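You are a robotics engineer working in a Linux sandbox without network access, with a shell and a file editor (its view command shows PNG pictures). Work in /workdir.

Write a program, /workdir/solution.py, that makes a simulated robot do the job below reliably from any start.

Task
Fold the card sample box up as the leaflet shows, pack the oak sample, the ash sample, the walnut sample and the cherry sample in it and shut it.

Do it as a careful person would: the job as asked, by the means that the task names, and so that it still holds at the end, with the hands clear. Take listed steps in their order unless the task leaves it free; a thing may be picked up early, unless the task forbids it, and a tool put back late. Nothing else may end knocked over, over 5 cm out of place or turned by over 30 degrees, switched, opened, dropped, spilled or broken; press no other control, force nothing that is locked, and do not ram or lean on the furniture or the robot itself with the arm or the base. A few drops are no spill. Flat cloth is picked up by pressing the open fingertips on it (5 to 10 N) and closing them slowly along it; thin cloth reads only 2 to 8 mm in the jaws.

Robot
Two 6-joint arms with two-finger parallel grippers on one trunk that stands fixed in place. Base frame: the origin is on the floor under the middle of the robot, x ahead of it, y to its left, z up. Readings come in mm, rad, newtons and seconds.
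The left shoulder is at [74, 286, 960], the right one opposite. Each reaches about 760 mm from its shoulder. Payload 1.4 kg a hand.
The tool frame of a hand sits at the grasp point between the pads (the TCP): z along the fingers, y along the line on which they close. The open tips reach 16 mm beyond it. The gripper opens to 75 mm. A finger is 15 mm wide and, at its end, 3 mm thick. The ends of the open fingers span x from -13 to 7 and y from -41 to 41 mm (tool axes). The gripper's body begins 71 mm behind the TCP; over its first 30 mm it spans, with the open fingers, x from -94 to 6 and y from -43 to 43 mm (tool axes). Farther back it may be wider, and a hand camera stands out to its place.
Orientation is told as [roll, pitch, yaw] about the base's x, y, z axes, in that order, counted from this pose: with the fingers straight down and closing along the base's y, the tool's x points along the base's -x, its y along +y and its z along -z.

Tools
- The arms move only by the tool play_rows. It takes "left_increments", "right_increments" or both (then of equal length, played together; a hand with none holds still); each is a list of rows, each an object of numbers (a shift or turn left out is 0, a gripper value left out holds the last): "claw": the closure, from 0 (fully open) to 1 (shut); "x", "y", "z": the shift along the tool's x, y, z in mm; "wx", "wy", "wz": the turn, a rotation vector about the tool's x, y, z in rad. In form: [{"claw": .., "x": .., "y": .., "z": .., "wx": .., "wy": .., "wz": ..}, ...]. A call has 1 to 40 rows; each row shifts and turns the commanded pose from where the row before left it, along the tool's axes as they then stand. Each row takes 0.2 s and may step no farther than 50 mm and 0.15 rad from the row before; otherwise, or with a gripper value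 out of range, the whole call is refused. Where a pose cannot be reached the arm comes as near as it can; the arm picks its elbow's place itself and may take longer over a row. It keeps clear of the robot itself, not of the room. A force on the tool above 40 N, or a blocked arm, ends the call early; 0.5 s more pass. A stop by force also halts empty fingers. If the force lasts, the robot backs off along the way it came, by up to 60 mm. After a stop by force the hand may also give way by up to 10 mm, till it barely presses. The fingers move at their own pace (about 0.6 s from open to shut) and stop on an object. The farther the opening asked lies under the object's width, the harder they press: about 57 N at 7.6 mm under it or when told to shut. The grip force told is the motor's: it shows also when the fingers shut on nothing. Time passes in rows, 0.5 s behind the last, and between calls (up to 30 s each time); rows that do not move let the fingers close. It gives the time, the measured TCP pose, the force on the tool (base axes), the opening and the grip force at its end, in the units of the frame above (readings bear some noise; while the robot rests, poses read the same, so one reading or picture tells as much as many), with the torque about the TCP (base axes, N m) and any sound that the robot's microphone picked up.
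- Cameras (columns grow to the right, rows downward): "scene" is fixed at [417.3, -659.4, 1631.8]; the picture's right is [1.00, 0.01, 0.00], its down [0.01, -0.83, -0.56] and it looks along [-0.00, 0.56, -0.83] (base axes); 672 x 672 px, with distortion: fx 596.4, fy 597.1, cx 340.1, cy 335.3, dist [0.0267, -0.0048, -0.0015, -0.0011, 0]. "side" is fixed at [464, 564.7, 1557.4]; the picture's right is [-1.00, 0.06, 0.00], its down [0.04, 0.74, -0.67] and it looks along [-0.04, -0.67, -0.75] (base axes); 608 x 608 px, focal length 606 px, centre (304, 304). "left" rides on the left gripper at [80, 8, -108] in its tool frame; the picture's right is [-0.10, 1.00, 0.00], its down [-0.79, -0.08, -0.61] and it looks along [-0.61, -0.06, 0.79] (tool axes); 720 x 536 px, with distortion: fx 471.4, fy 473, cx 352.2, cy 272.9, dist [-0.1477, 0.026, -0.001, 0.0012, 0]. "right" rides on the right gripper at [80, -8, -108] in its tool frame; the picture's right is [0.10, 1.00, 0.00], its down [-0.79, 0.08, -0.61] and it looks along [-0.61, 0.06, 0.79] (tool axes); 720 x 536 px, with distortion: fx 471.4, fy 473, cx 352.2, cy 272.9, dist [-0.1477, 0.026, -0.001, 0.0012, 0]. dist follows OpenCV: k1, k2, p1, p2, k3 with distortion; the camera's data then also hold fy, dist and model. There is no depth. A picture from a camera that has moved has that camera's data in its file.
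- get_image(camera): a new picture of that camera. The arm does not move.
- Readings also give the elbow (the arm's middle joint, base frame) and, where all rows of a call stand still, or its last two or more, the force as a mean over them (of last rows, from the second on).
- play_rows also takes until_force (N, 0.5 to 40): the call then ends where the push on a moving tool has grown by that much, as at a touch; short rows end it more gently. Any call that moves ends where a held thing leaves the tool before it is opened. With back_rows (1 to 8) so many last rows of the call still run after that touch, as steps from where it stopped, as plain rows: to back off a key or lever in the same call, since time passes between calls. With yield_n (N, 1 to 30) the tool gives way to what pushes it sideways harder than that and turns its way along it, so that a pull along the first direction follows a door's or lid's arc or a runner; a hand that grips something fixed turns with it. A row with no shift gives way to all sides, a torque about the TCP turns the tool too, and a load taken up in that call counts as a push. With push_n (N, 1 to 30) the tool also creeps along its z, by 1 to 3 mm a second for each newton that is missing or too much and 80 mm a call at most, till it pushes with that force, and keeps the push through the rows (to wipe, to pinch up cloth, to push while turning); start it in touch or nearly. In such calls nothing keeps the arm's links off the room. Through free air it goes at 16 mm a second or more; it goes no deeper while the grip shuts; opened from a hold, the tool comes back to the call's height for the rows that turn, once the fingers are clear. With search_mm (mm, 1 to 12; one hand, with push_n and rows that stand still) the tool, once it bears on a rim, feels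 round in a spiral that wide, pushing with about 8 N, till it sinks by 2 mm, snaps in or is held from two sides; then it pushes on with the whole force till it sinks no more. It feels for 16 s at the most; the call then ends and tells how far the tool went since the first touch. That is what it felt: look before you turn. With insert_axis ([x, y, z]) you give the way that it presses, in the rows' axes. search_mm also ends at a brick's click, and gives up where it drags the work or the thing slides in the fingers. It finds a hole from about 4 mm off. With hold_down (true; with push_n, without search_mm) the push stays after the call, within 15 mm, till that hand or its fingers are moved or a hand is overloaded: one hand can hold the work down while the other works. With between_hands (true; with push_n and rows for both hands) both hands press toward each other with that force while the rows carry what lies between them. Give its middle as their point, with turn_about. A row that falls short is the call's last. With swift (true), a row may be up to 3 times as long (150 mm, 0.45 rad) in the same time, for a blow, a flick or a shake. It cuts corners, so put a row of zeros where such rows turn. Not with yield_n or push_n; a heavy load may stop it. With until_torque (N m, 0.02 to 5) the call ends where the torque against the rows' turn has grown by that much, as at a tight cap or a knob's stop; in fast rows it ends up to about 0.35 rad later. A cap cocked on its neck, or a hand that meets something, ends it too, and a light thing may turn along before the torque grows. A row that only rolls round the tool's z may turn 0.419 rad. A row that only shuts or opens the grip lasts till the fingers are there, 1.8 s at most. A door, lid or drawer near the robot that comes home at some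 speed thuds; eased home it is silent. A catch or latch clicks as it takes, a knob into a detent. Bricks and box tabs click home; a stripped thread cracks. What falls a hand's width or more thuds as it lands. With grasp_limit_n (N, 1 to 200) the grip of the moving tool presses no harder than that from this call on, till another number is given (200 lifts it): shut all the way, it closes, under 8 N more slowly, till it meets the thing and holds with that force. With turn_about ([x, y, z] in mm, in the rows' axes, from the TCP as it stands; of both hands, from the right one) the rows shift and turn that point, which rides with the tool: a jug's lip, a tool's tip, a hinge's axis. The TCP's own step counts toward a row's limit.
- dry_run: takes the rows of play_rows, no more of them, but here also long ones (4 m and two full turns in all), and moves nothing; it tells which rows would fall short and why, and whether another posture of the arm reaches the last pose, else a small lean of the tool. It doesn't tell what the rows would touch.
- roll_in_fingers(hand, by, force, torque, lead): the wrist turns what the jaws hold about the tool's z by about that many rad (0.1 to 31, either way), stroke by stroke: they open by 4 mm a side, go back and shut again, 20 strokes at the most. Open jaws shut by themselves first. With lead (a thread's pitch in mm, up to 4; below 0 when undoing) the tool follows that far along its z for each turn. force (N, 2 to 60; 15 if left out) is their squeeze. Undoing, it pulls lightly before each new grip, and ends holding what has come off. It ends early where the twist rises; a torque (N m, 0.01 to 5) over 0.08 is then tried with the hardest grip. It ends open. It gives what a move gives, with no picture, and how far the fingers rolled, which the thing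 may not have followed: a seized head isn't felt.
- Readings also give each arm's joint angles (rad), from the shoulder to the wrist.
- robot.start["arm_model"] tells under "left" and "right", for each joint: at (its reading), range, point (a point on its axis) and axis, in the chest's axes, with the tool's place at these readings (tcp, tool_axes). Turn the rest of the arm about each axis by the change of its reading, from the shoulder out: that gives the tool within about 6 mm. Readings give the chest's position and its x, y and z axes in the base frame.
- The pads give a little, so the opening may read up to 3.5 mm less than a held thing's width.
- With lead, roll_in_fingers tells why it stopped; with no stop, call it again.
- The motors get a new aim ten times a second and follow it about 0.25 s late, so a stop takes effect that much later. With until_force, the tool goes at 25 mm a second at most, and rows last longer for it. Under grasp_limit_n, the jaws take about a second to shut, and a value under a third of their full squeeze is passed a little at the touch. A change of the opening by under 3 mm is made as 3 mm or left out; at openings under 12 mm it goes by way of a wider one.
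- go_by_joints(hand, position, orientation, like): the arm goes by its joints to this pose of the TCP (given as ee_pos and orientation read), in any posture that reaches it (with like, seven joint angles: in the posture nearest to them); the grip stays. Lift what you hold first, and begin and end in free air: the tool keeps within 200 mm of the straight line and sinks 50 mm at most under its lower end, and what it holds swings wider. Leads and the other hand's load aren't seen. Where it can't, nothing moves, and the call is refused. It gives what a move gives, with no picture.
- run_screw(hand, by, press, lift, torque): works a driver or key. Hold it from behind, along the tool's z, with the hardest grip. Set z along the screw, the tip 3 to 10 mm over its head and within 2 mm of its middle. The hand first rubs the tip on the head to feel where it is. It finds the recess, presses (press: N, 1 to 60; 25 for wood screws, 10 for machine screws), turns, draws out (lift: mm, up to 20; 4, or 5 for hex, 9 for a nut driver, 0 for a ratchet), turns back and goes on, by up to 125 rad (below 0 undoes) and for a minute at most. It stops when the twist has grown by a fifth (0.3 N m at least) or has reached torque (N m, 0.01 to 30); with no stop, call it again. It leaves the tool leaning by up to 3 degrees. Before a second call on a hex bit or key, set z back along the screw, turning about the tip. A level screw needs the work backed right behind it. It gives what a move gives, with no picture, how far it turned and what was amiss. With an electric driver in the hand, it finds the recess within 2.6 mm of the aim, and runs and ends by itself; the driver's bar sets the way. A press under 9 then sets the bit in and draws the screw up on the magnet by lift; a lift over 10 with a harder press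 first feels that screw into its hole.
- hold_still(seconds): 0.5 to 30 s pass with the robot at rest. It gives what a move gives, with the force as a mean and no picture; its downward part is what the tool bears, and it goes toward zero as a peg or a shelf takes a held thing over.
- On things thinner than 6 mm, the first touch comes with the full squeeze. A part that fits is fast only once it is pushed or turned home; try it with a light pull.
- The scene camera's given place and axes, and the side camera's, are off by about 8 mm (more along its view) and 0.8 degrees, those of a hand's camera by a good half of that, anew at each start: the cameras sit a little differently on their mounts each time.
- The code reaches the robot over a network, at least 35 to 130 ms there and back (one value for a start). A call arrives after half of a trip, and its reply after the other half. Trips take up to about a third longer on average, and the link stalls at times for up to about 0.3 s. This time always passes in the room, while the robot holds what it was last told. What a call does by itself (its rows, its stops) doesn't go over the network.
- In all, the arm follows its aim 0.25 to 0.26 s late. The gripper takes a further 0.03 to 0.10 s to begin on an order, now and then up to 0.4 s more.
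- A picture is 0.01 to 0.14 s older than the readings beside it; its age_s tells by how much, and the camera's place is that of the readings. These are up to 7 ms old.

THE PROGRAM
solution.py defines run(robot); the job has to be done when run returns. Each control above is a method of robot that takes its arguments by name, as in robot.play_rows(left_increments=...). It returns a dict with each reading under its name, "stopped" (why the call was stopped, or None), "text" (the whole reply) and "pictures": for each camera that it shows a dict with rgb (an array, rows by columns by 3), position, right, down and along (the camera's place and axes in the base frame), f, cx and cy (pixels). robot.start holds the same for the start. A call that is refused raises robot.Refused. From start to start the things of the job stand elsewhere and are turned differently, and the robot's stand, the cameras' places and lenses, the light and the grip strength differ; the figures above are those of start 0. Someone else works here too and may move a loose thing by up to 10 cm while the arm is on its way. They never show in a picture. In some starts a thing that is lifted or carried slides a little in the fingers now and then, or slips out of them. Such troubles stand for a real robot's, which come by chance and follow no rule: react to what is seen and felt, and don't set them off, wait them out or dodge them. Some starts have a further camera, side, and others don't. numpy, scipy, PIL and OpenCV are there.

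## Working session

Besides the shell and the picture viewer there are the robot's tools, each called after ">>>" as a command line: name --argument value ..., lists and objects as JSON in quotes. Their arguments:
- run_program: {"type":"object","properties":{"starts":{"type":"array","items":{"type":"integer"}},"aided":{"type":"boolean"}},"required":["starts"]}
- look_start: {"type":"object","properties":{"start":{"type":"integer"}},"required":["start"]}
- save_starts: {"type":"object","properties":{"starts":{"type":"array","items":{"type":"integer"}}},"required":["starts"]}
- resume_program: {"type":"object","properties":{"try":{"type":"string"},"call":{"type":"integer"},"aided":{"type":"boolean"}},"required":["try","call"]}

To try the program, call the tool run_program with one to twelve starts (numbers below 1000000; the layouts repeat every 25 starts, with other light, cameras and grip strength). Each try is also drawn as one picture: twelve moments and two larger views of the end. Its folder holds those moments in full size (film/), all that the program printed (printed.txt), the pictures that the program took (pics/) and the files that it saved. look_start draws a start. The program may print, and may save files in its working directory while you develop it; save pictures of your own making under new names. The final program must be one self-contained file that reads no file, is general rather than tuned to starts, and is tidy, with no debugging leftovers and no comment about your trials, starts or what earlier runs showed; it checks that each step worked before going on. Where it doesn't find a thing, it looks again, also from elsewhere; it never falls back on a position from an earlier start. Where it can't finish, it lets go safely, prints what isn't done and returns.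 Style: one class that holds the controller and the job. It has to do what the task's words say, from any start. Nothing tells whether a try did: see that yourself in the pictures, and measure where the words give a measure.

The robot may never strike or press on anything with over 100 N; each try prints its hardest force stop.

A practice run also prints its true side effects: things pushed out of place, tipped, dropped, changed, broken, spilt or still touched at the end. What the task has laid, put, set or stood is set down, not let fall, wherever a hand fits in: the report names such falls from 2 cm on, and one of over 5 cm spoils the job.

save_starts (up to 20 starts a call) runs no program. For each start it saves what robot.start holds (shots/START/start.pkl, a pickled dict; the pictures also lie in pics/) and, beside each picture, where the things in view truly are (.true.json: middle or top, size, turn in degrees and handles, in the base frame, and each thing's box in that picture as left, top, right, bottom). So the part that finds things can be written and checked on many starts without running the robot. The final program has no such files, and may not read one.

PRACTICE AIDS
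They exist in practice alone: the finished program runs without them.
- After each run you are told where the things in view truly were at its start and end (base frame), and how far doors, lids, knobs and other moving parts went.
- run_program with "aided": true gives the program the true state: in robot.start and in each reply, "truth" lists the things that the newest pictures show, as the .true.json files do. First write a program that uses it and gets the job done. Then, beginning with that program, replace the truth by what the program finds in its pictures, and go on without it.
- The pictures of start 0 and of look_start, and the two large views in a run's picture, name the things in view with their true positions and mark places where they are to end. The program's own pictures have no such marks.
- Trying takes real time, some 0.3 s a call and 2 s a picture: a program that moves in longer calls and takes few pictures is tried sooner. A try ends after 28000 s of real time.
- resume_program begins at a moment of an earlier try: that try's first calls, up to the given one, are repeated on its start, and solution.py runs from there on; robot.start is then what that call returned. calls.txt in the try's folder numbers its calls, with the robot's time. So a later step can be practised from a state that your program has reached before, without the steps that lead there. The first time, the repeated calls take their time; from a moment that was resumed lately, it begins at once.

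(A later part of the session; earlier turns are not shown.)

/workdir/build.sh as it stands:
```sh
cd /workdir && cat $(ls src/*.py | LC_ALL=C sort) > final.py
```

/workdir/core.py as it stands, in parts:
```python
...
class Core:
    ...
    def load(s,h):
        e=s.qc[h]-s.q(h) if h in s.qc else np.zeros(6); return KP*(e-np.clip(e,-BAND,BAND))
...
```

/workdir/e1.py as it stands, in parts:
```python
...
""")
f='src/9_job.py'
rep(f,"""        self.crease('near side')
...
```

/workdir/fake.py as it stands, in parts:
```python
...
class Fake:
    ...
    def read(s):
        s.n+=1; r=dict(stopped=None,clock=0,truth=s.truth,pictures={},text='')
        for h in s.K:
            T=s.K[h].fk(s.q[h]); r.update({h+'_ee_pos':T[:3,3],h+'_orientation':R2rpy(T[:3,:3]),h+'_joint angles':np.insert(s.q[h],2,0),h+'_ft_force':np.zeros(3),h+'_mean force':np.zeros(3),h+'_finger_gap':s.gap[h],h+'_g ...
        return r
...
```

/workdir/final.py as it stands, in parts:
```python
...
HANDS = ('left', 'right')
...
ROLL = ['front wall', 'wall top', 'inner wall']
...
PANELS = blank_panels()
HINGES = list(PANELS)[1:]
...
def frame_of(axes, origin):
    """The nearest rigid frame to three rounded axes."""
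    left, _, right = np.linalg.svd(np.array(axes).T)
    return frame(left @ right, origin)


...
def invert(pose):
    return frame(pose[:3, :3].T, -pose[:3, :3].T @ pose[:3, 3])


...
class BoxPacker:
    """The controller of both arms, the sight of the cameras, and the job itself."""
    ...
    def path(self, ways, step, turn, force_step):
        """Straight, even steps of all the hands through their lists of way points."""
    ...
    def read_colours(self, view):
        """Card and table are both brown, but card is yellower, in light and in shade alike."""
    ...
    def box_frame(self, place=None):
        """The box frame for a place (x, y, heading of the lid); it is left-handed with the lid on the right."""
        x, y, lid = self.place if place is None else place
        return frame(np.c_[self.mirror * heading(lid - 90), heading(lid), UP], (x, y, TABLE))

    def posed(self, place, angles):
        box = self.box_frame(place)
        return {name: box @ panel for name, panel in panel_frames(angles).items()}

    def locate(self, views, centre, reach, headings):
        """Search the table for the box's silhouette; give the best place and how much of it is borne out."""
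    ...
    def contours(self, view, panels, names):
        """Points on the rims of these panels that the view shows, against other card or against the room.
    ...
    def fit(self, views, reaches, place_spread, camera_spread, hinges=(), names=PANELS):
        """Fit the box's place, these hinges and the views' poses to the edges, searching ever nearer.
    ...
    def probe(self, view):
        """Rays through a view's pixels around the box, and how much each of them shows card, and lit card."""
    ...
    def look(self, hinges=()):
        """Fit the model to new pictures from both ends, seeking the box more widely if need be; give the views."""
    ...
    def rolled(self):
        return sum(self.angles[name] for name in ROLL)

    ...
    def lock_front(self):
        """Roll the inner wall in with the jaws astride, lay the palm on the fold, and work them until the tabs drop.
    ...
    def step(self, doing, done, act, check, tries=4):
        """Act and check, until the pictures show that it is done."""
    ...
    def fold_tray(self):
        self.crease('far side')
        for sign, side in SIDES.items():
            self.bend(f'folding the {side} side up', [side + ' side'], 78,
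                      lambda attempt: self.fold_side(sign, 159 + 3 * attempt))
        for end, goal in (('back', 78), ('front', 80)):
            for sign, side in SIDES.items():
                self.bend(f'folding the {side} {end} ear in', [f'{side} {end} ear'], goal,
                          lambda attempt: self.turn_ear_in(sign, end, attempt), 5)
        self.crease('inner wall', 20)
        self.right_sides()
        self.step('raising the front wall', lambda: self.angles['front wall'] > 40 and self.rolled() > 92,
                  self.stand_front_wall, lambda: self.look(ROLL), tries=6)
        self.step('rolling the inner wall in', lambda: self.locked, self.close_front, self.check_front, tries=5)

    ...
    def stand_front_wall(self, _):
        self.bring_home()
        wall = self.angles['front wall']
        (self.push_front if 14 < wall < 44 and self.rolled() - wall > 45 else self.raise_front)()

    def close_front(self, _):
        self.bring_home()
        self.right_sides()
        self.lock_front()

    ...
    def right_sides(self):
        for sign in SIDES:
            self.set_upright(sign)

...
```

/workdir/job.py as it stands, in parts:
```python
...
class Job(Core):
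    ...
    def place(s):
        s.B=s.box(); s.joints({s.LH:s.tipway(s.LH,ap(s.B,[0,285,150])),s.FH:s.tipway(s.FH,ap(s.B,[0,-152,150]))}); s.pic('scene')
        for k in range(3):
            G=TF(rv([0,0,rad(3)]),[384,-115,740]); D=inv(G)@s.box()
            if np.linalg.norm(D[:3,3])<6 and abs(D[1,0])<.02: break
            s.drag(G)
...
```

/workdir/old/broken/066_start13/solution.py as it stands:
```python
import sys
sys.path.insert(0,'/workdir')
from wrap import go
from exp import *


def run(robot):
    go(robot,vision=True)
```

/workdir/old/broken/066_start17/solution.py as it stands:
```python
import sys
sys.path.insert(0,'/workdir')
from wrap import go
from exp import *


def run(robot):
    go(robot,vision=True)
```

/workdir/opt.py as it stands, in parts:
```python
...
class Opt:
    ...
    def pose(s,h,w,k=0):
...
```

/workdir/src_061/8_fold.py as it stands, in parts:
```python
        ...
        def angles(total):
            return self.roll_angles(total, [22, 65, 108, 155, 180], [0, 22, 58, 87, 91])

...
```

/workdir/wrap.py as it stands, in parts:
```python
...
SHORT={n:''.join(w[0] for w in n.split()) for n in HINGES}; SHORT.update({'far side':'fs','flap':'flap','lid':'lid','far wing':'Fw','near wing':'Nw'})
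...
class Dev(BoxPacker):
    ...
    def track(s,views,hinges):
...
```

View /workdir/runs/103_start816/film.png

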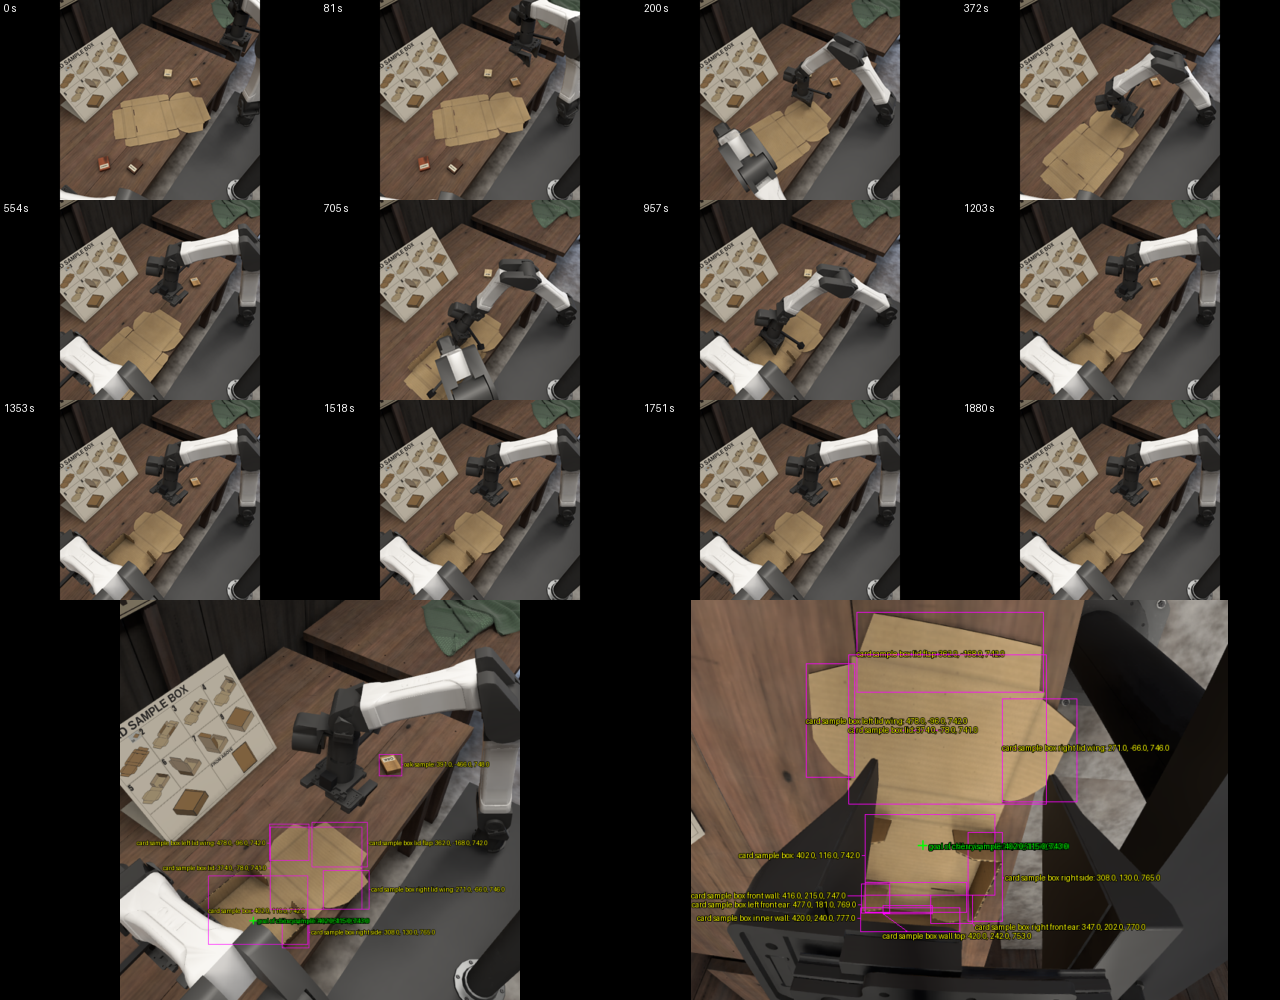

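```bash
cd /workdir; ls src; grep -n "    def look(" -A60 final.py; grep -n "    def track" -A75 final.py
```

```text
1_head.py
2_arm.py
3_sight.py
3b_track.py
4_calib.py
5_spot.py
6_survey.py
7_samples.py
8_fold.py
9_job.py
955:    def look(self, hinges=()):
956-        """Fit the model to new pictures from both ends, seeking the box more widely if need be; give the views."""
957-        place, angles = self.place, dict(self.angles)
958-        for attempt in range(3):
959-            if attempt == 2:
960-                self.find_blank()
961-            for hand in HANDS:
962-                self.retire(hand)
963-            views = [self.photo(camera) for camera in (*HANDS, *self.trusted)]
964-            if attempt == 1:
965-                self.place, _ = self.locate(views, place[:2], (120, 120), place[2] + np.arange(-48, 49, 4))
966-            if self.track(views, hinges) > 0.73 - 0.04 * attempt:
967-                return views
968-            self.angles = dict(angles)
969-        raise RuntimeError('the box does not look as it should')
970-
971-    # ------------------------------------------------------------------ the survey
972-
973-    def find_blank(self):
974-        for lookout in LOOKOUTS:
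975-            found = [self.locate([view], np.array([450, 0]), (200, 360), range(0, 360, 6)) + (view,)
976-                     for view in self.look_out(lookout)]
977-            self.place, score, view = max(found, key=lambda match: match[1])
978-            if score > 0.6:
979-                self.fit([view], (8, 5, 3, 2), (10, 10, 5), lambda _: [1e-3] * 3 + [1e-6] * 3)
980-                return
981-        raise RuntimeError('the blank is nowhere to be seen')
982-
983-    def sight_blank(self, count, lift):
984-        """Calibrate all cameras and both arms on the flat blank, and start again if it is moved meanwhile."""
985-        for _ in range(3):
986-            self.find_blank()
987-            before, sightings = self.place, []
988-            for hand, stances in zip((self.front, self.rear), SIGHTS):
989-                for stance in stances[:count]:
990-                    self.travel(hand, raised(self.stance(*stance, gap=75, place=self.home), lift))
991-                    view = self.photo(hand)
992-                    doubt = self.register(view)
993-                    if doubt is not None:
994-                        sightings.append(SimpleNamespace(view=view, doubt=doubt, round=len(self.sightings),
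995-                                                         place=before, seen=invert(self.box_frame()) @ view.pose))
996-                self.travel(hand, self.lookout(hand, *LOOKOUTS[0]))
997-            self.find_blank()
998-            if size(self.place[:2] - before[:2]) < 8 and abs(wrap(self.place[2] - before[2])) < 2:
999-                self.sightings += sightings
1000-                if all(sum(seen.view.camera == hand for seen in self.sightings) >= 4 for hand in HANDS):
1001-                    self.calibrate()
1002-                    self.calibrate_fixed_cameras()
1003-                    return
1004-            count += 3
1005-        raise RuntimeError('the hand cameras do not see the blank well enough')
1006-
1007-    def calibrate_fixed_cameras(self):
1008-        """Correct each fixed camera by the blank, from a lookout where the arms leave enough of it in sight."""
1009-        self.trusted = []
1010-        for lookout in LOOKOUTS:
1011-            for view in self.look_out(lookout):
1012-                if view.camera not in self.trusted and self.register(view) is not None and self.agreement([view]) > 0.8:
1013-                    self.fixed_cameras[view.camera] = invert(view.told) @ view.pose
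1014-                    self.trusted.append(view.camera)
1015-            if len(self.trusted) == len(self.fixed_cameras):
793:    def track(self, views, hinges):
794-        """Fit the model to new views, after work on these hinges; tell the share of its outline that they bear out."""
795-        def camera_spread(view):
796-            return [1.5] * 3 + [0.003] * 3 if view.camera in HANDS else [0.5] * 3 + [0.001] * 3
797-
798-        swung = [name for name in riding_on(hinges) if name not in self.locked]
799-        loose = [name for name in HINGES if name not in self.locked and (name in swung or abs(self.angles[name]) > 2)]
800-        self.fit(views, (24, 16, 10, 6, 4, 3), (15, 15, 4), camera_spread, (), set(PANELS) - set(swung))
801-        probes, chief = [self.probe(view) for view in views], [name for name in hinges if name != 'wall top']
802-        sides = [name for name in loose if 'side' in name]
803-        for name in sides:
804-            self.scan(probes, [{name: self.angles[name] + change} for change in range(-24, 25, 3)], 0.5)
805-        if hinges:
806-            self.scan(probes, rough_guesses(hinges))
807-        for name in swung + sides + chief:
808-            step = 1 if name in ('back wall', 'lid') else 3
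809-            angles = np.minimum(self.angles[name] + step * np.arange(-12, 13), 93 if name in ROLL else 130)
810-            self.scan(probes, [{name: angle} for angle in angles], 0.2 if name in hinges else 0.5)
811-        if hinges == BACK:
812-            wall, lid, flap = (self.angles[name] for name in (*BACK, 'flap'))
813-            self.scan(probes, [{'back wall': wall + shift, 'lid': lid - 1.25 * shift + more, 'flap': flap + bend}
814-                               for shift, more, bend in product(range(-18, 19, 3), (-2, 0, 2), (-12, 0, 12))], 0.1)
815-        self.fit(views, (8, 5, 3, 2), (3, 3, 1), camera_spread, loose)
816-        return self.agreement(views)
817-
818-    def agreement(self, views):
819-        """The share of the model's outline that lies on an edge, leaving out what the robot may hide."""
820-        panels, agreeing = self.posed(self.place, self.angles), []
821-        for view in views:
822-            rim = self.contours(view, panels, PANELS)
823-            offset, strength = self.find_edges(view, rim, 2)
824-            on_card = view.card[tuple(np.int32(rim.pixels[:, ::-1] - 3 * rim.normals[:, ::-1]).T)] > 0.4
825-            agreeing.extend(((strength > 0.3) & (abs(offset) < 1.5))[rim.outer & on_card])
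826-        return sum(agreeing) / max(len(agreeing), 150)
827-
828-    # ------------------------------------------------------------------ calibration
829-
830-    def register(self, view):
831-        """Correct a view's pose by the flat blank; tell how surely, or None if it shows too little of it."""
832-        place = self.place
833-        seems, _ = self.locate([view], place[:2], (72, 72), place[2] + np.arange(-9, 10, 3))
834-        view.pose = self.box_frame() @ invert(self.box_frame(seems)) @ view.pose
835-        share, doubt = self.fit([view], (30, 20, 12, 8, 5, 3, 2, 2), [1e-3] * 3, lambda _: [12] * 3 + [0.04] * 3)
836-        self.place = place
837-        return doubt if share > 0.65 else None
838-
839-    def calibrate(self):
840-        """Find the arms' errors, and the blank's places, that best explain all sightings of the blank."""
841-        places = {sighting.round: sighting.place for sighting in self.sightings}
842-        guess = np.concatenate([self.arms[hand].error for hand in HANDS] + list(places.values()))
843-        floor = np.diag([0.6] * 3 + [0.002] * 3) ** 2
844-        whiteners = [np.linalg.cholesky(np.linalg.inv(sighting.doubt + floor)).T for sighting in self.sightings]
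845-
846-        def unpack(values):
847-            return dict(zip(HANDS, values[:48].reshape(2, 24))), dict(zip(places, values[48:].reshape(-1, 3)))
848-
849-        def misses(values):
850-            errors, found = unpack(values)
851-            parts = [(error - ERROR_MEAN) / ERROR_SPREAD for error in errors.values()]
852-            parts += [(self.corrected(hand, NEUTRAL, self.gravity(hand, NEUTRAL), errors[hand])
853-                       - self.chain(hand, NEUTRAL)[0])[:2, 3] / 6 for hand in HANDS]
854-            parts += [(found[key] - places[key]) / (30, 30, 2) for key in places]
855-            for sighting, whitener in zip(self.sightings, whiteners):
856-                expected = self.camera_pose(sighting.view, errors[sighting.view.camera])
857-                parts.append(whitener @ difference(self.box_frame(found[sighting.round]) @ sighting.seen, expected))
858-            return np.concatenate(parts)
859-
860-        scale = np.r_[ERROR_SPREAD, ERROR_SPREAD, np.tile((15, 15, 2), len(places))]
861-        errors, found = unpack(least_squares(misses, guess, loss='soft_l1', f_scale=2, x_scale=scale, ftol=1e-3).x)
862-        for hand in HANDS:
863-            self.arms[hand].error = errors[hand]
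864-            self.arms[hand].way = Way(self.true_pose(hand), self.arms[hand].way.gap)
865-        for sighting in self.sightings:
866-            sighting.place = self.place = found[sighting.round]
867-            sighting.view.pose = self.box_frame() @ sighting.seen
868-
```

```bash
cd /workdir; python3 - <<'E'
import cv2,numpy as np
R=[]
for n in (708,752,819):
    r=[]
    for k,c in enumerate(('left','right','scene','side')):
        im=cv2.imread(f'runs/103_start816/pics/{n+k}_{c}.png')
        if c=='scene': im=im[150:480,120:560]
        if c=='side': im=im[130:460,84:524]
        im=cv2.resize(im,(480,360)); cv2.putText(im,f'{n+k} {c}',(5,20),0,.6,(0,0,255),2); r.append(im)
    R.append(np.hstack(r))
cv2.imwrite('v/a.png',np.vstack(R))
E
grep -n "^def rough_guesses" -A22 final.py; grep -n "    def probe" -A50 final.py; ls *.py | tr '\n' ' '
```

```text
237:def rough_guesses(hinges):
238-    """Coarse steps through all that one hinge can do, or the front's or the back's chain of hinges."""
239-    pairs = product(range(0, 96, 5), repeat=2)
240-    if hinges == ROLL:
241-        return [dict(zip(ROLL, (wall, inner ** 2 / 90, inner))) for wall, inner in pairs]
242-    if hinges == BACK:
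243-        return [dict(zip(BACK, pair)) for pair in pairs] + [SHUT]
244-    return [{hinges[0]: angle} for angle in range(0, 126, 3)]
245-
246-
247-def slab(outline):
248-    """A panel's corners, its bounding planes, and points along its rim with their outward normals."""
249-    outline = np.array(outline, float)
250-    corners = np.array([(u, v, z) for u, v in outline for z in (0, CARD)])
251-    points, normals = [], []
252-    for start, end in zip(outline, np.roll(outline, -1, 0)):
253-        length, along = size(end - start), unit(end - start)
254-        count = int(length / 5) if length > 8 else 0
255-        points += [np.r_[start + along * length * (i + 0.5) / count, 0] for i in range(count)]
256-        normals += [(along[1], -along[0], 0)] * count
257-    planes = np.unique(ConvexHull(corners).equations.round(5), axis=0)
258-    return SimpleNamespace(corners=corners, planes=planes, points=np.array(points), normals=np.array(normals))
259-
756:    def probe(self, view):
757-        """Rays through a view's pixels around the box, and how much each of them shows card, and lit card."""
758-        lens, middle = view.lens, carry(self.box_frame(), (0, 70, 40)) - view.pose[:3, 3]
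759-        step = max(2, round(4 * lens['f'] / size(middle)))
760-        rows, columns = (cells.ravel() for cells in np.mgrid[:view.card.shape[0]:step, :view.card.shape[1]:step])
761-        matrix = np.array([[lens['f'], 0, lens['cx']], [0, lens.get('fy', lens['f']), lens['cy']], [0, 0, 1]])
762-        flat = cv2.undistortPoints(np.float32(np.c_[columns, rows]), matrix, np.array(lens.get('dist', np.zeros(5))))
763-        rays = unit(np.c_[flat[:, 0], np.ones(len(flat))]) @ view.pose[:3, :3].T
764-        light, card = view.colour[rows, columns, 2], view.card[rows, columns]
765-        card = card - 0.5 * (1 - view.brown[rows, columns]) * (light > -0.5)
766-        near = (size(np.cross(rays, middle)) < 260) & (abs(card) > 0.2)
767-        if view.camera not in self.card_light and (card > 0.5).any():
768-            self.card_light[view.camera] = np.median(light[card > 0.5])
769-        lit = np.clip((light - self.card_light.get(view.camera, 0) + 0.27) / 0.15, -1, 1) * (card > 0.5)
770-        return SimpleNamespace(view=view, eye=view.pose[:3, 3], rays=rays[near], card=card[near], lit=lit[near])
771-
772-    def scan(self, probes, guesses, inertia=0):
773-        """Try these sets of hinge angles; keep the one that puts card, light, shade and edges where they are seen."""
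774-        names, panels = riding_on(guesses[0]), self.posed(self.place, self.angles)
775-        others = {name: pose for name, pose in panels.items() if name not in names}
776-        grounds = [self.first_hits(others, probe.eye, probe.rays) for probe in probes]
777-
778-        def likeness(guess):
779-            panels = self.posed(self.place, {**self.angles, **guess})
780-            score = -inertia * sum(abs(angle - self.angles[name]) for name, angle in guess.items())
781-            for probe, ground in zip(probes, grounds):
782-                hits = self.first_hits({name: panels[name] for name in names}, probe.eye, probe.rays)
783-                depth, facing = np.where(hits[0] < ground[0], hits, ground)
784-                score += (probe.card + 0.3 * probe.lit * np.clip((facing - 0.55) / 0.3, -1, 1))[depth < np.inf].sum()
785-                rim = self.contours(probe.view, panels, names)
786-                offset, strength = self.find_edges(probe.view, rim, 4)
787-                shown = probe.view.brown[tuple(np.int32(rim.pixels[:, ::-1] - 3 * rim.normals[:, ::-1]).T)]
788-                score += 1.5 * (strength * np.exp(-(offset / 4) ** 2) - 0.35 * shown).sum()
789-            return score
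790-
791-        self.angles.update(max(guesses, key=likeness))
792-
793-    def track(self, views, hinges):
794-        """Fit the model to new views, after work on these hinges; tell the share of its outline that they bear out."""
795-        def camera_spread(view):
796-            return [1.5] * 3 + [0.003] * 3 if view.camera in HANDS else [0.5] * 3 + [0.001] * 3
797-
798-        swung = [name for name in riding_on(hinges) if name not in self.locked]
799-        loose = [name for name in HINGES if name not in self.locked and (name in swung or abs(self.angles[name]) > 2)]
800-        self.fit(views, (24, 16, 10, 6, 4, 3), (15, 15, 4), camera_spread, (), set(PANELS) - set(swung))
801-        probes, chief = [self.probe(view) for view in views], [name for name in hinges if name != 'wall top']
802-        sides = [name for name in loose if 'side' in name]
803-        for name in sides:
804-            self.scan(probes, [{name: self.angles[name] + change} for change in range(-24, 25, 3)], 0.5)
805-        if hinges:
806-            self.scan(probes, rough_guesses(hinges))
ag.py cal1.py cal2.py ck.py cm.py cmp2.py cmpv.py core.py dev.py ds.py e1.py ed.py exp.py fake.py fh.py final.py final_064.py final_065.py final_067.py final_072.py final_077.py final_083.py final_089.py final_095.py final_102.py final_103.py fit0.py fit1.py fk.py fk2.py fn.py geo0.py hd.py hv.py id1.py job.py last.py lib.py mo.py model.py mont.py o1.py o2.py o3.py opt.py ov.py pt2.py pts.py q.py r1.py r10.py r2.py r3.py r4.py r5.py r6.py r7.py r8.py r9.py reach.py rect0.py rect1.py rg.py solution.py t1.py t10.py t11.py t12.py t13.py t14.py t2.py t3.py t4.py t5.py t6.py t7.py t8.py t9.py tk.py tr.py tv.py wrap.py 
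```

View /workdir/v/a.png

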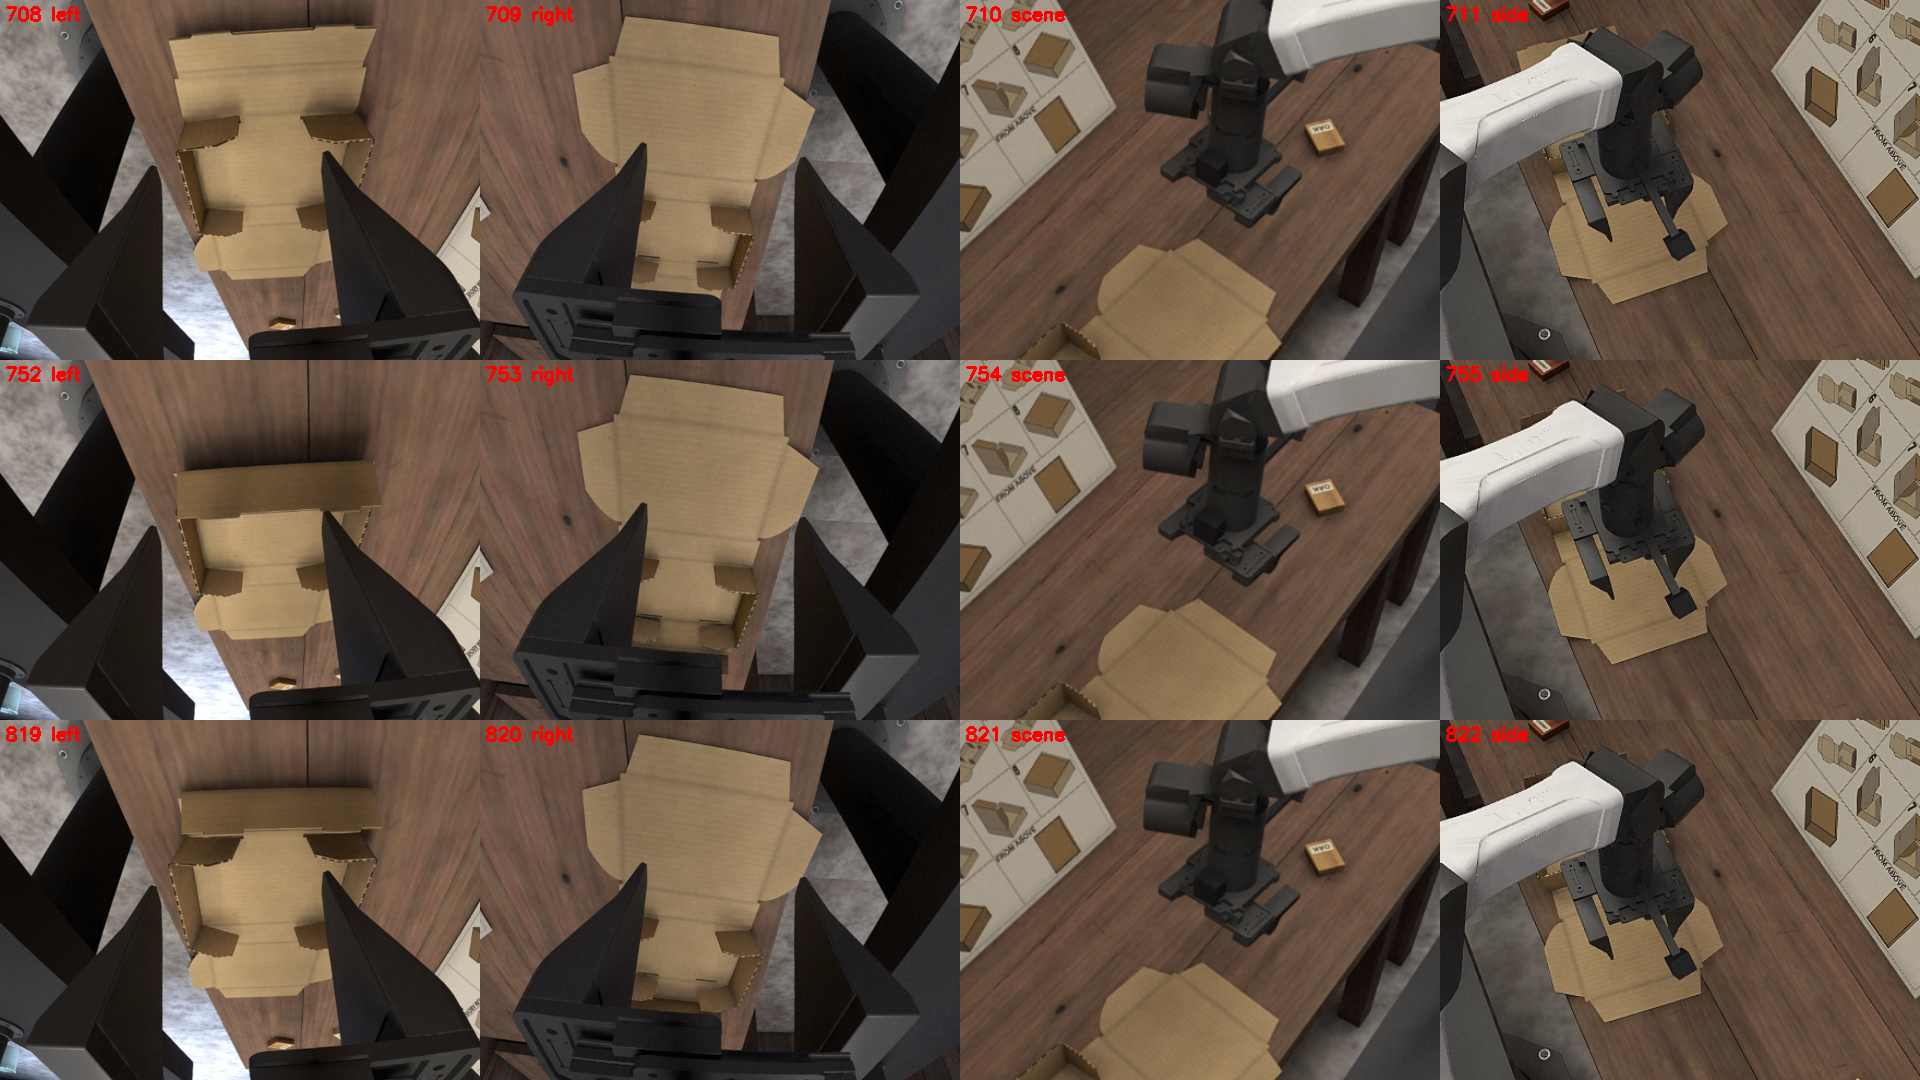

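```bash
cd /workdir; nproc; python3 - <<'E'
import glob,os,collections,time
D=collections.defaultdict(list)
for d in glob.glob('runs/*_start*'):
    r=int(d[5:8])
    if r>=60 and os.path.exists(d+'/film.png') and os.path.exists(d+'/solution.py'):
        D[r].append((os.path.getmtime(d+'/solution.py'),os.path.getmtime(d+'/film.png'),sum(1 for _ in open(d+'/calls.txt'))))
for r in sorted(D):
    v=D[r]
    if len(v)>=6: print(r,len(v),'min %.0f'%((max(x[1] for x in v)-min(x[0] for x in v))/60),'calls',max(x[2] for x in v),time.strftime('%H:%M',time.gmtime(max(x[1] for x in v))))
E
cat runs/103_start816/pics/752_left.json | tr -d '\n ' | cut -c1-600; echo; head -30 tk.py; grep -n "def __init__" -A28 final.py | head -50; grep -n "    def fit(" -A12 final.py; grep -n "def read_colours" -A14 final.py; grep -n "table_colour" final.py; sed -n '711,775p' runs/103_start816/calls.txt | awk '{printf "%s:%s%s ",$1,$2,($4=="play_rows"?"":$4)}'
```

```text
2
60 6 min -29980299 calls 1382 00:00
61 6 min -29980354 calls 1396 00:00
62 8 min -29980434 calls 1 00:00
64 6 min -29980482 calls 1342 00:00
66 10 min -29980577 calls 1458 00:00
67 8 min -29980666 calls 1219 00:00
68 8 min -29980712 calls 1243 00:00
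72 8 min -29980833 calls 1305 00:00
73 8 min -29980901 calls 1225 00:00
76 6 min -29981025 calls 1316 00:00
77 8 min -29981074 calls 1213 00:00
78 8 min -29981122 calls 1253 00:00
81 8 min -29981248 calls 1499 00:00
82 6 min -29981378 calls 1373 00:00
83 6 min -29982073 calls 1401 00:00
90 6 min -29982274 calls 1360 00:00
91 6 min -29982323 calls 1345 00:00
94 6 min -29982568 calls 1590 00:00
95 6 min -29982670 calls 1419 00:00
96 6 min -29982709 calls 1359 00:00
97 7 min -29982745 calls 1424 00:00
98 6 min -29982789 calls 1504 00:00
103 6 min -29982936 calls 1482 00:00
{"position":[403.6,387.6,1027.0],"right":[0.9837,-0.1763,-0.0354],"down":[-0.0962,-0.6826,0.7244],"along":[-0.1518,-0.7092,-0.6885],"f":471.4,"cx":352.2,"cy":272.9,"fy":473.0,"dist":[-0.1477,0.026,-0.001,0.0012,0],"model":"radial","age_s":0.074}

"""python3 tk.py ACT[,ACT] [every] [glob]: evaluate track offline"""
from ds import *
from multiprocessing import Pool
def one(f):
    s,L,vs=get(f); t=time.process_time(); H={'break_back':['back wall','lid'],'raise_back':['back wall','lid']}.get(L['act'],L['hinges']); r=s.track(vs,H); p,A=L['true']
    e={n:s.angles[n]-A[n] for n in HINGES}; e['roll']=sum(e[n] for n in ROLL); e['wall top']=e['inner wall']=0
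    if A['front wall']>30: e['far front ear']=e['near front ear']=0
    if A['lid']>80: e['far wing']=e['near wing']=e['flap']=e['far back ear']=e['near back ear']=0
    return f,L['act'],np.r_[(s.place-p)[:2],wrap(s.place[2]-p[2])],e,r,time.process_time()-t,A,L['hinges']
if __name__=='__main__':
    acts=sys.argv[1].split(','); ev=int(sys.argv[2]) if len(sys.argv)>2 else 1
    X=[f for f,L in index(*sys.argv[3:4]) if (L['act'] in acts or acts==['all']) and size(L['true'][0][:2]-L['home'][:2])<200][::ev]
    R=Pool(2).map(one,X,1); S=dict(SHORT,roll='roll')
    for a in sorted({r[1] for r in R}):
        Q=[r for r in R if r[1]==a]; E=np.array([r[2] for r in Q])
        print(a,len(Q),'rms',np.sqrt((E**2).mean(0)),'share %.2f..%.2f'%(min(r[4] for r in Q),max(r[4] for r in Q)),'t %.1f'%np.mean([r[5] for r in Q]),' '.join('%s%+.1f~%.1f'%(S[n],np.median(v),np.std(v)) for n in S for v in [[r[3][n] for r in Q if abs(r[6].get(n,sum(r[6][k] for k in ROLL)))>5]] if len(v)>1 and np.any(v)))
        for f,_,e,h,sh,t,A,H in Q:
            bad=' '.join('%s%+.0f(%.0f)'%(S[n],x,A.get(n,sum(A[k] for k in ROLL))) for n,x in h.items() if abs(x)>float(os.environ.get('T',5)))
            if bad or size(e[:2])>3 or abs(e[2])>1: print('   ',f[5:-4].replace('_start',':').replace('look_',''),e,'%.2f'%sh,[S[x] for x in H],bad)
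292:    def __init__(self, robot):
293-        self.robot = robot
294-        self.troubles = (RuntimeError, ValueError, robot.Refused)
295-        self.reading = robot.start
296-        self.arms = {hand: self.read_arm(hand) for hand in HANDS}
297-        self.fixed_cameras = {name: np.eye(4) for name in robot.start['pictures'] if name not in HANDS}
298-        self.trusted = []
299-        self.table_colour, self.card_light = {}, {}
300-        self.sightings = []
301-        self.mirror = 1
302-        self.front, self.rear = HANDS
303-        self.place = self.home = self.bench = np.zeros(3)
304-        self.angles = dict.fromkeys(HINGES, 0.0)
305-        self.lifts = dict.fromkeys(HINGES, 0)
306-        self.locked, self.clicks = {}, 0
307-        self.table_edge = 0.0
308-        self.holder = self.held = None
309-        self.way_back = {}
310-        self.samples = {}
311-        self.packed = set()
312-        self.doing = 'looking for the box'
313-
314-    # ------------------------------------------------------------------ the arms
315-
316-    def read_arm(self, hand):
317-        start = self.robot.start
318-        model = start['arm_model'][hand]
319-        chest = frame_of(start['chest axes'], start['chest position'])
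320-        return SimpleNamespace(
709:    def fit(self, views, reaches, place_spread, camera_spread, hinges=(), names=PANELS):
710-        """Fit the box's place, these hinges and the views' poses to the edges, searching ever nearer.
711-
712-        Gives the share of the outline that the pictures bear out, and how sure the last view's pose is.
713-        """
714-        hinges, poses = list(hinges), [view.pose for view in views]
715-        start = np.r_[self.place, [self.angles[name] for name in hinges]]
716-        spread = np.concatenate([place_spread, [6] * len(hinges)] + [camera_spread(view) for view in views])
717-        change, count = np.zeros(len(spread)), len(start)
718-
719-        def model(change):
720-            values = start + change[:count]
721-            return self.posed(values[:3], {**self.angles, **dict(zip(hinges, values[3:]))})
574:    def read_colours(self, view):
575-        """Card and table are both brown, but card is yellower, in light and in shade alike."""
576-        blurred = cv2.GaussianBlur(view.lens['rgb'].astype(np.float32), (0, 0), 0.9)
577-        red, green, blue = np.log(blurred + 3).transpose(2, 0, 1)
578-        colour = np.dstack([2 * green - red - blue, red - blue, green])
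579-        if view.camera not in self.table_colour:
580-            pixels = self.top_down(view, colour, self.grid((450, 0), (130, 520), 6)).reshape(-1, 3)
581-            brown = pixels[(pixels[:, 1] > 0.3) & (pixels[:, 2] > 3.6)]
582-            self.table_colour[view.camera] = np.median(brown[brown[:, 0] < np.percentile(brown[:, 0], 15) + 0.11], 0)
583-        view.colour = colour - self.table_colour[view.camera]
584-        yellow, warmth, light = view.colour.transpose(2, 0, 1)
585-        view.brown = np.clip((warmth + 0.3) / 0.15, 0, 1) * np.clip((light + 1.7) / 0.4, 0, 1)
586-        view.card = view.brown * np.clip((yellow - 0.095) / 0.08, -1, 1)
587-
588-    @staticmethod
299:        self.table_colour, self.card_light = {}, {}
579:        if view.camera not in self.table_colour:
582:            self.table_colour[view.camera] = np.median(brown[brown[:, 0] < np.percentile(brown[:, 0], 15) + 0.11], 0)
583:        view.colour = colour - self.table_colour[view.camera]
711:1205.1get_image 712:1216.6 713:1217.8 714:1224.7 715:1228.6 716:1229.7 717:1231.0 718:1232.1 719:1233.2 720:1234.1 721:1235.1 722:1236.6 723:1238.0 724:1238.8 725:1240.2 726:1241.1 727:1242.0 728:1243.3 729:1244.2 730:1245.6 731:1246.5 732:1247.3 733:1248.2 734:1249.1 735:1250.0 736:1250.9 737:1251.7 738:1252.6 739:1253.5 740:1254.5 741:1256.0 742:1257.5 743:1260.0 744:1261.4 745:1262.9 746:1264.3 747:1265.8 748:1267.4 749:1268.9 750:1271.3 751:1273.8 752:1275.3 753:1276.8 754:1278.3 755:1279.7 756:1281.2 757:1282.7 758:1285.1 759:1287.6 760:1289.1 761:1290.6 762:1292.0 763:1293.5 764:1295.0 765:1296.5 766:1297.4go_by_joints 767:1298.3go_by_joints 768:1300.3 769:1302.4 770:1306.8 771:1308.2 772:1312.5 773:1313.8 774:1313.9get_image 775:1314.1get_image 
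```

```bash
cd /workdir; cat > r11.py <<'E'
import json,glob
from wrap import *
s=BoxPacker.__new__(BoxPacker); s.table_colour={}; s.card_light={}; s.mirror=-1; s.locked={}; s.packed=set(); s.samples={}
def V(n,c):
    f=f'runs/103_start816/pics/{n:03d}_{c}'; L=json.load(open(f+'.json')); L['rgb']=cv2.imread(f+'.png')[...,::-1].copy()
    v=SimpleNamespace(camera=c,lens=L); v.pose=v.told=frame_of([L['right'],L['down'],L['along']],L['position']); s.read_colours(v); return v
for c in HANDS:
    V(sorted(int(f.split('/')[-1][:-len(c)-5]) for f in glob.glob(f'runs/103_start816/pics/*_{c}.png'))[1],c)
s.angles=dict.fromkeys(HINGES,0.); s.angles.update({n:84. for n in HINGES if 'side' in n or 'ear' in n}); s.angles.update({'near wing':16,'inner wall':22})
s.place=np.array([400,112,265.]); vs=[V(708,'left'),V(709,'right')]
s.place,_=s.locate(vs[:1],s.place[:2],(72,72),s.place[2]+np.arange(-12,13,3)); P=s.place.copy(); C={}
for v in vs:
    seems,_=s.locate([v],P[:2],(72,72),P[2]+np.arange(-9,10,3)); v.pose=s.box_frame()@invert(s.box_frame(seems))@v.pose
    print(s.fit([v],(30,20,12,8,5,3,2,2),[1e-3]*3,lambda _:[12]*3+[.04]*3,[n for n in HINGES if s.angles[n]])[0]); s.place=P.copy(); C[v.camera]=v.pose@invert(v.told); s.probe(v)
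ims=[]
for n in (708,752,819):
    vs=[V(n,'left'),V(n+1,'right')]
    for v in vs: v.pose=C[v.camera]@v.told
    r=s.track(vs,ROLL); print(n,s.place,'%.2f'%r,' '.join('%s=%.0f'%(SHORT[k],a) for k,a in s.angles.items() if abs(a)>1))
    im=vs[0].lens['rgb'][...,::-1].copy(); im=cv2.resize(im,None,fx=2,fy=2); rim=s.contours(vs[0],s.posed(s.place,s.angles),PANELS)
    for p in rim.pixels: cv2.circle(im,(int(2*p[0]),int(2*p[1])),1,(0,255,0),-1)
    ims.append(im[60:700,460:1180])
cv2.imwrite('v/a.png',np.hstack(ims[1:]))
E
time python3 r11.py; grep -h "raise_front>" runs/0[6-9]*/log.txt runs/1*/log.txt | grep -o "fw=[0-9]* .*" | cut -c1-70 | sort | awk 'NR<=14 || NR%8==0'
```

```text
0.9067796610169492
0.9255813953488372
708 [388.1 119.7 265. ] 0.93 fw=3 wt=3 iw=18 fs=84 ffe=86 fbe=87 ns=85 nfe=80 nbe=83 Nw=13
752 [388.  120.6 264.8] 0.92 fw=46 wt=20 iw=42 fs=84 ffe=86 fbe=87 ns=84 nfe=80 nbe=84 Nw=14
819 [389.6 123.1 262.8] 0.96 fw=7 wt=35 iw=63 fs=84 ffe=86 fbe=88 ns=73 nfe=80 nbe=83 Nw=13
fw=24 iw=52 | wt+16 iw-14
fw=24 iw=56 | wt+18 iw-16
fw=32 iw=60 | wt+19 iw-17
fw=35 iw=64 | wt+20 iw-18
fw=36 ns=84 | fw+10 iw-22
fw=38 ns=82 | 
fw=38 | 
fw=38 | iw-8
fw=39 | 
fw=39 | wt+6 iw-7
fw=41 ns=82 | fw+12 iw-28
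fw=42 ns=83 | iw-6
fw=46 iw=59 | wt+10 iw-10
fw=47 iw=57 ns=84 | wt+10 iw-10
fw=47 iw=60 ns=86 | wt+14 iw-14
fw=48 iw=58 | wt+17 iw-17
fw=48 iw=59 | wt+8 iw-9
fw=48 iw=63 ns=86 | wt+13 iw-13
fw=49 iw=57 | wt+16 iw-18
fw=49 iw=62 | wt+21 iw-22
fw=50 iw=49 | wt+10 iw-9
fw=50 iw=58 | wt+17 iw-19
fw=51 iw=57 | wt+9 iw-10
fw=52 wt=6 iw=58 | wt+13 iw-16
fw=56 wt=8 iw=35 fs=75 ns=74 | 
real	0m9.753s
user	0m9.602s
sys	0m0.088s
```

View /workdir/v/a.png

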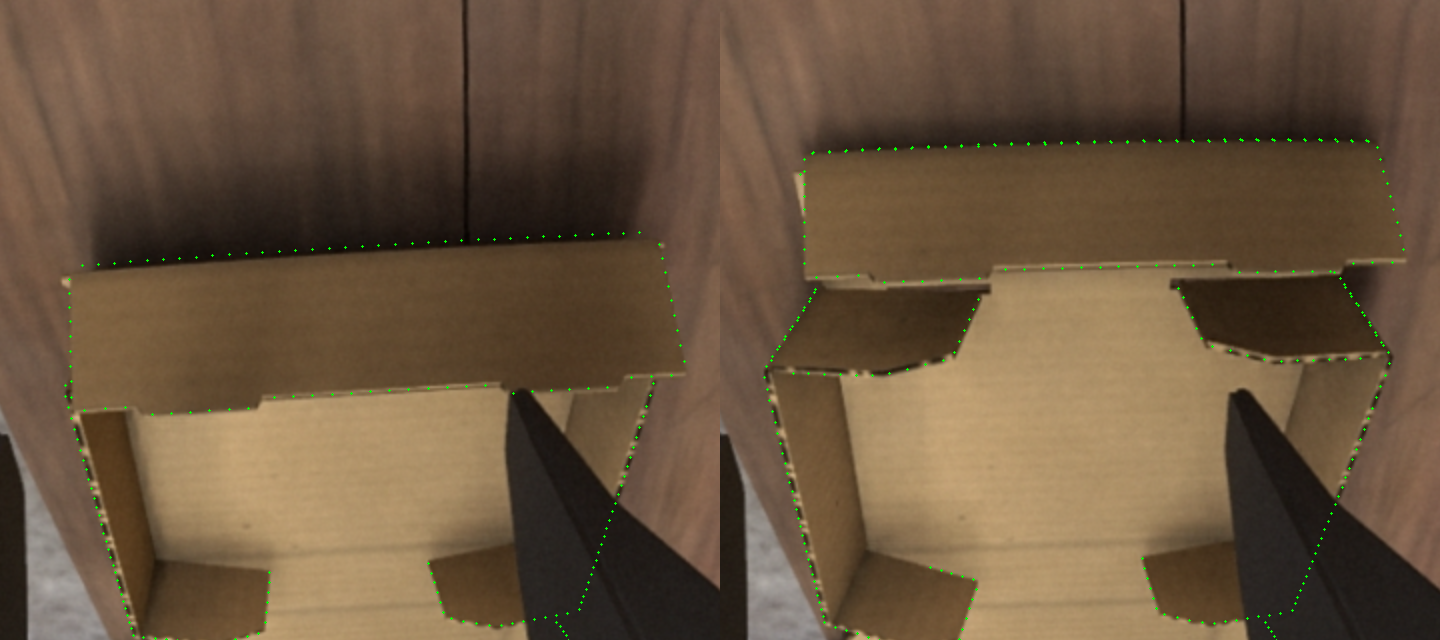

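```bash
cd /workdir; python3 - <<'E'
p='src/9_job.py'; s=open(p).read()
def rep(a,b):
    global s
    assert s.count(a)==1,a; s=s.replace(a,b)
up="""        self.right_sides()
        self.step('raising the front wall', lambda: self.angles['front wall'] > 40 and self.rolled() > 92,
                  self.stand_front_wall, lambda: self.look(ROLL), tries=6)
"""
rep(up,"        self.fold_front_wall()\n")
rep("""        (self.push_front if 14 < wall < 44 and self.rolled() - wall > 45 else self.raise_front)()
""","""        (self.push_front if wall < 44 and self.rolled() - wall > (45 if wall > 14 else 70) else self.raise_front)()

    def fold_front_wall(self):
"""+up)
rep("""        self.right_sides()
        self.lock_front()
""","""        self.fold_front_wall()
        self.lock_front()
""")
open(p,'w').write(s)
E
sh build.sh; cp final.py final_104.py; cp final.py solution.py; diff final_103.py solution.py; awk 'length>120' solution.py | wc -l
python3 - <<'E'
from final import *
s=BoxPacker.__new__(BoxPacker); s.doing=''; s.troubles=(RuntimeError,)
for wall,top,inner in ((7,35,63),(46,20,42),(3,3,18),(30,20,40)):
    L=[]; s.angles={**dict.fromkeys(HINGES,84),**dict(zip(ROLL,(wall,top,inner)))}
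    s.bring_home=lambda **k:None; s.look=lambda h=():s.angles.update(zip(ROLL,(50,20,42)))
    for n in ('push_front','raise_front','lock_front'): setattr(s,n,lambda n=n:L.append(n))
    s.close_front(0); print(wall,L)
E
```

```text
1694,1696c1694
<         self.right_sides()
<         self.step('raising the front wall', lambda: self.angles['front wall'] > 40 and self.rolled() > 92,
<                   self.stand_front_wall, lambda: self.look(ROLL), tries=6)
---
>         self.fold_front_wall()
1708c1706,1711
<         (self.push_front if 14 < wall < 44 and self.rolled() - wall > 45 else self.raise_front)()
---
>         (self.push_front if wall < 44 and self.rolled() - wall > (45 if wall > 14 else 70) else self.raise_front)()
> 
>     def fold_front_wall(self):
>         self.right_sides()
>         self.step('raising the front wall', lambda: self.angles['front wall'] > 40 and self.rolled() > 92,
>                   self.stand_front_wall, lambda: self.look(ROLL), tries=6)
1712c1715
<         self.right_sides()
---
>         self.fold_front_wall()
0
7 ['push_front', 'lock_front']
46 ['lock_front']
3 ['raise_front', 'lock_front']
30 ['push_front', 'lock_front']
```

```bash
cd /workdir; python3 - <<'E'
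import glob,os
for r in (66,67,81,97,103):
    ds=sorted(glob.glob('runs/%03d_start*'%r)); t0=min(os.path.getmtime(d+'/solution.py') for d in ds)
    print(r,[(round((os.path.getmtime(d+'/solution.py')-t0)/60),round((os.path.getctime(d+'/film.png')-t0)/60),round((max(os.path.getmtime(f) for f in glob.glob(d+'/*'))-t0)/60)) for d in ds])
E
grep -h "^calls" runs/066_start*/log.txt | tr '\n' ';'
```

```text
calls 1284 real 3800 s cpu 214 s;calls 841 real 2825 s cpu 150 s;calls 1400 real 3982 s cpu 211 s;calls 1198 real 3646 s cpu 205 s;calls 1388 real 4120 s cpu 246 s;calls 1239 real 3685 s cpu 198 s;calls 600 real 2203 s cpu 117 s;calls 1458 real 4127 s cpu 290 s;calls 914 real 3055 s cpu 171 s;calls 1179 real 3706 s cpu 207 s;Traceback (most recent call last):
  File "<stdin>", line 3, in <module>
  File "<stdin>", line 3, in <genexpr>
  File "<frozen genericpath>", line 91, in getmtime
FileNotFoundError: [Errno 2] No such file or directory: 'runs/066_start13/solution.py'
```

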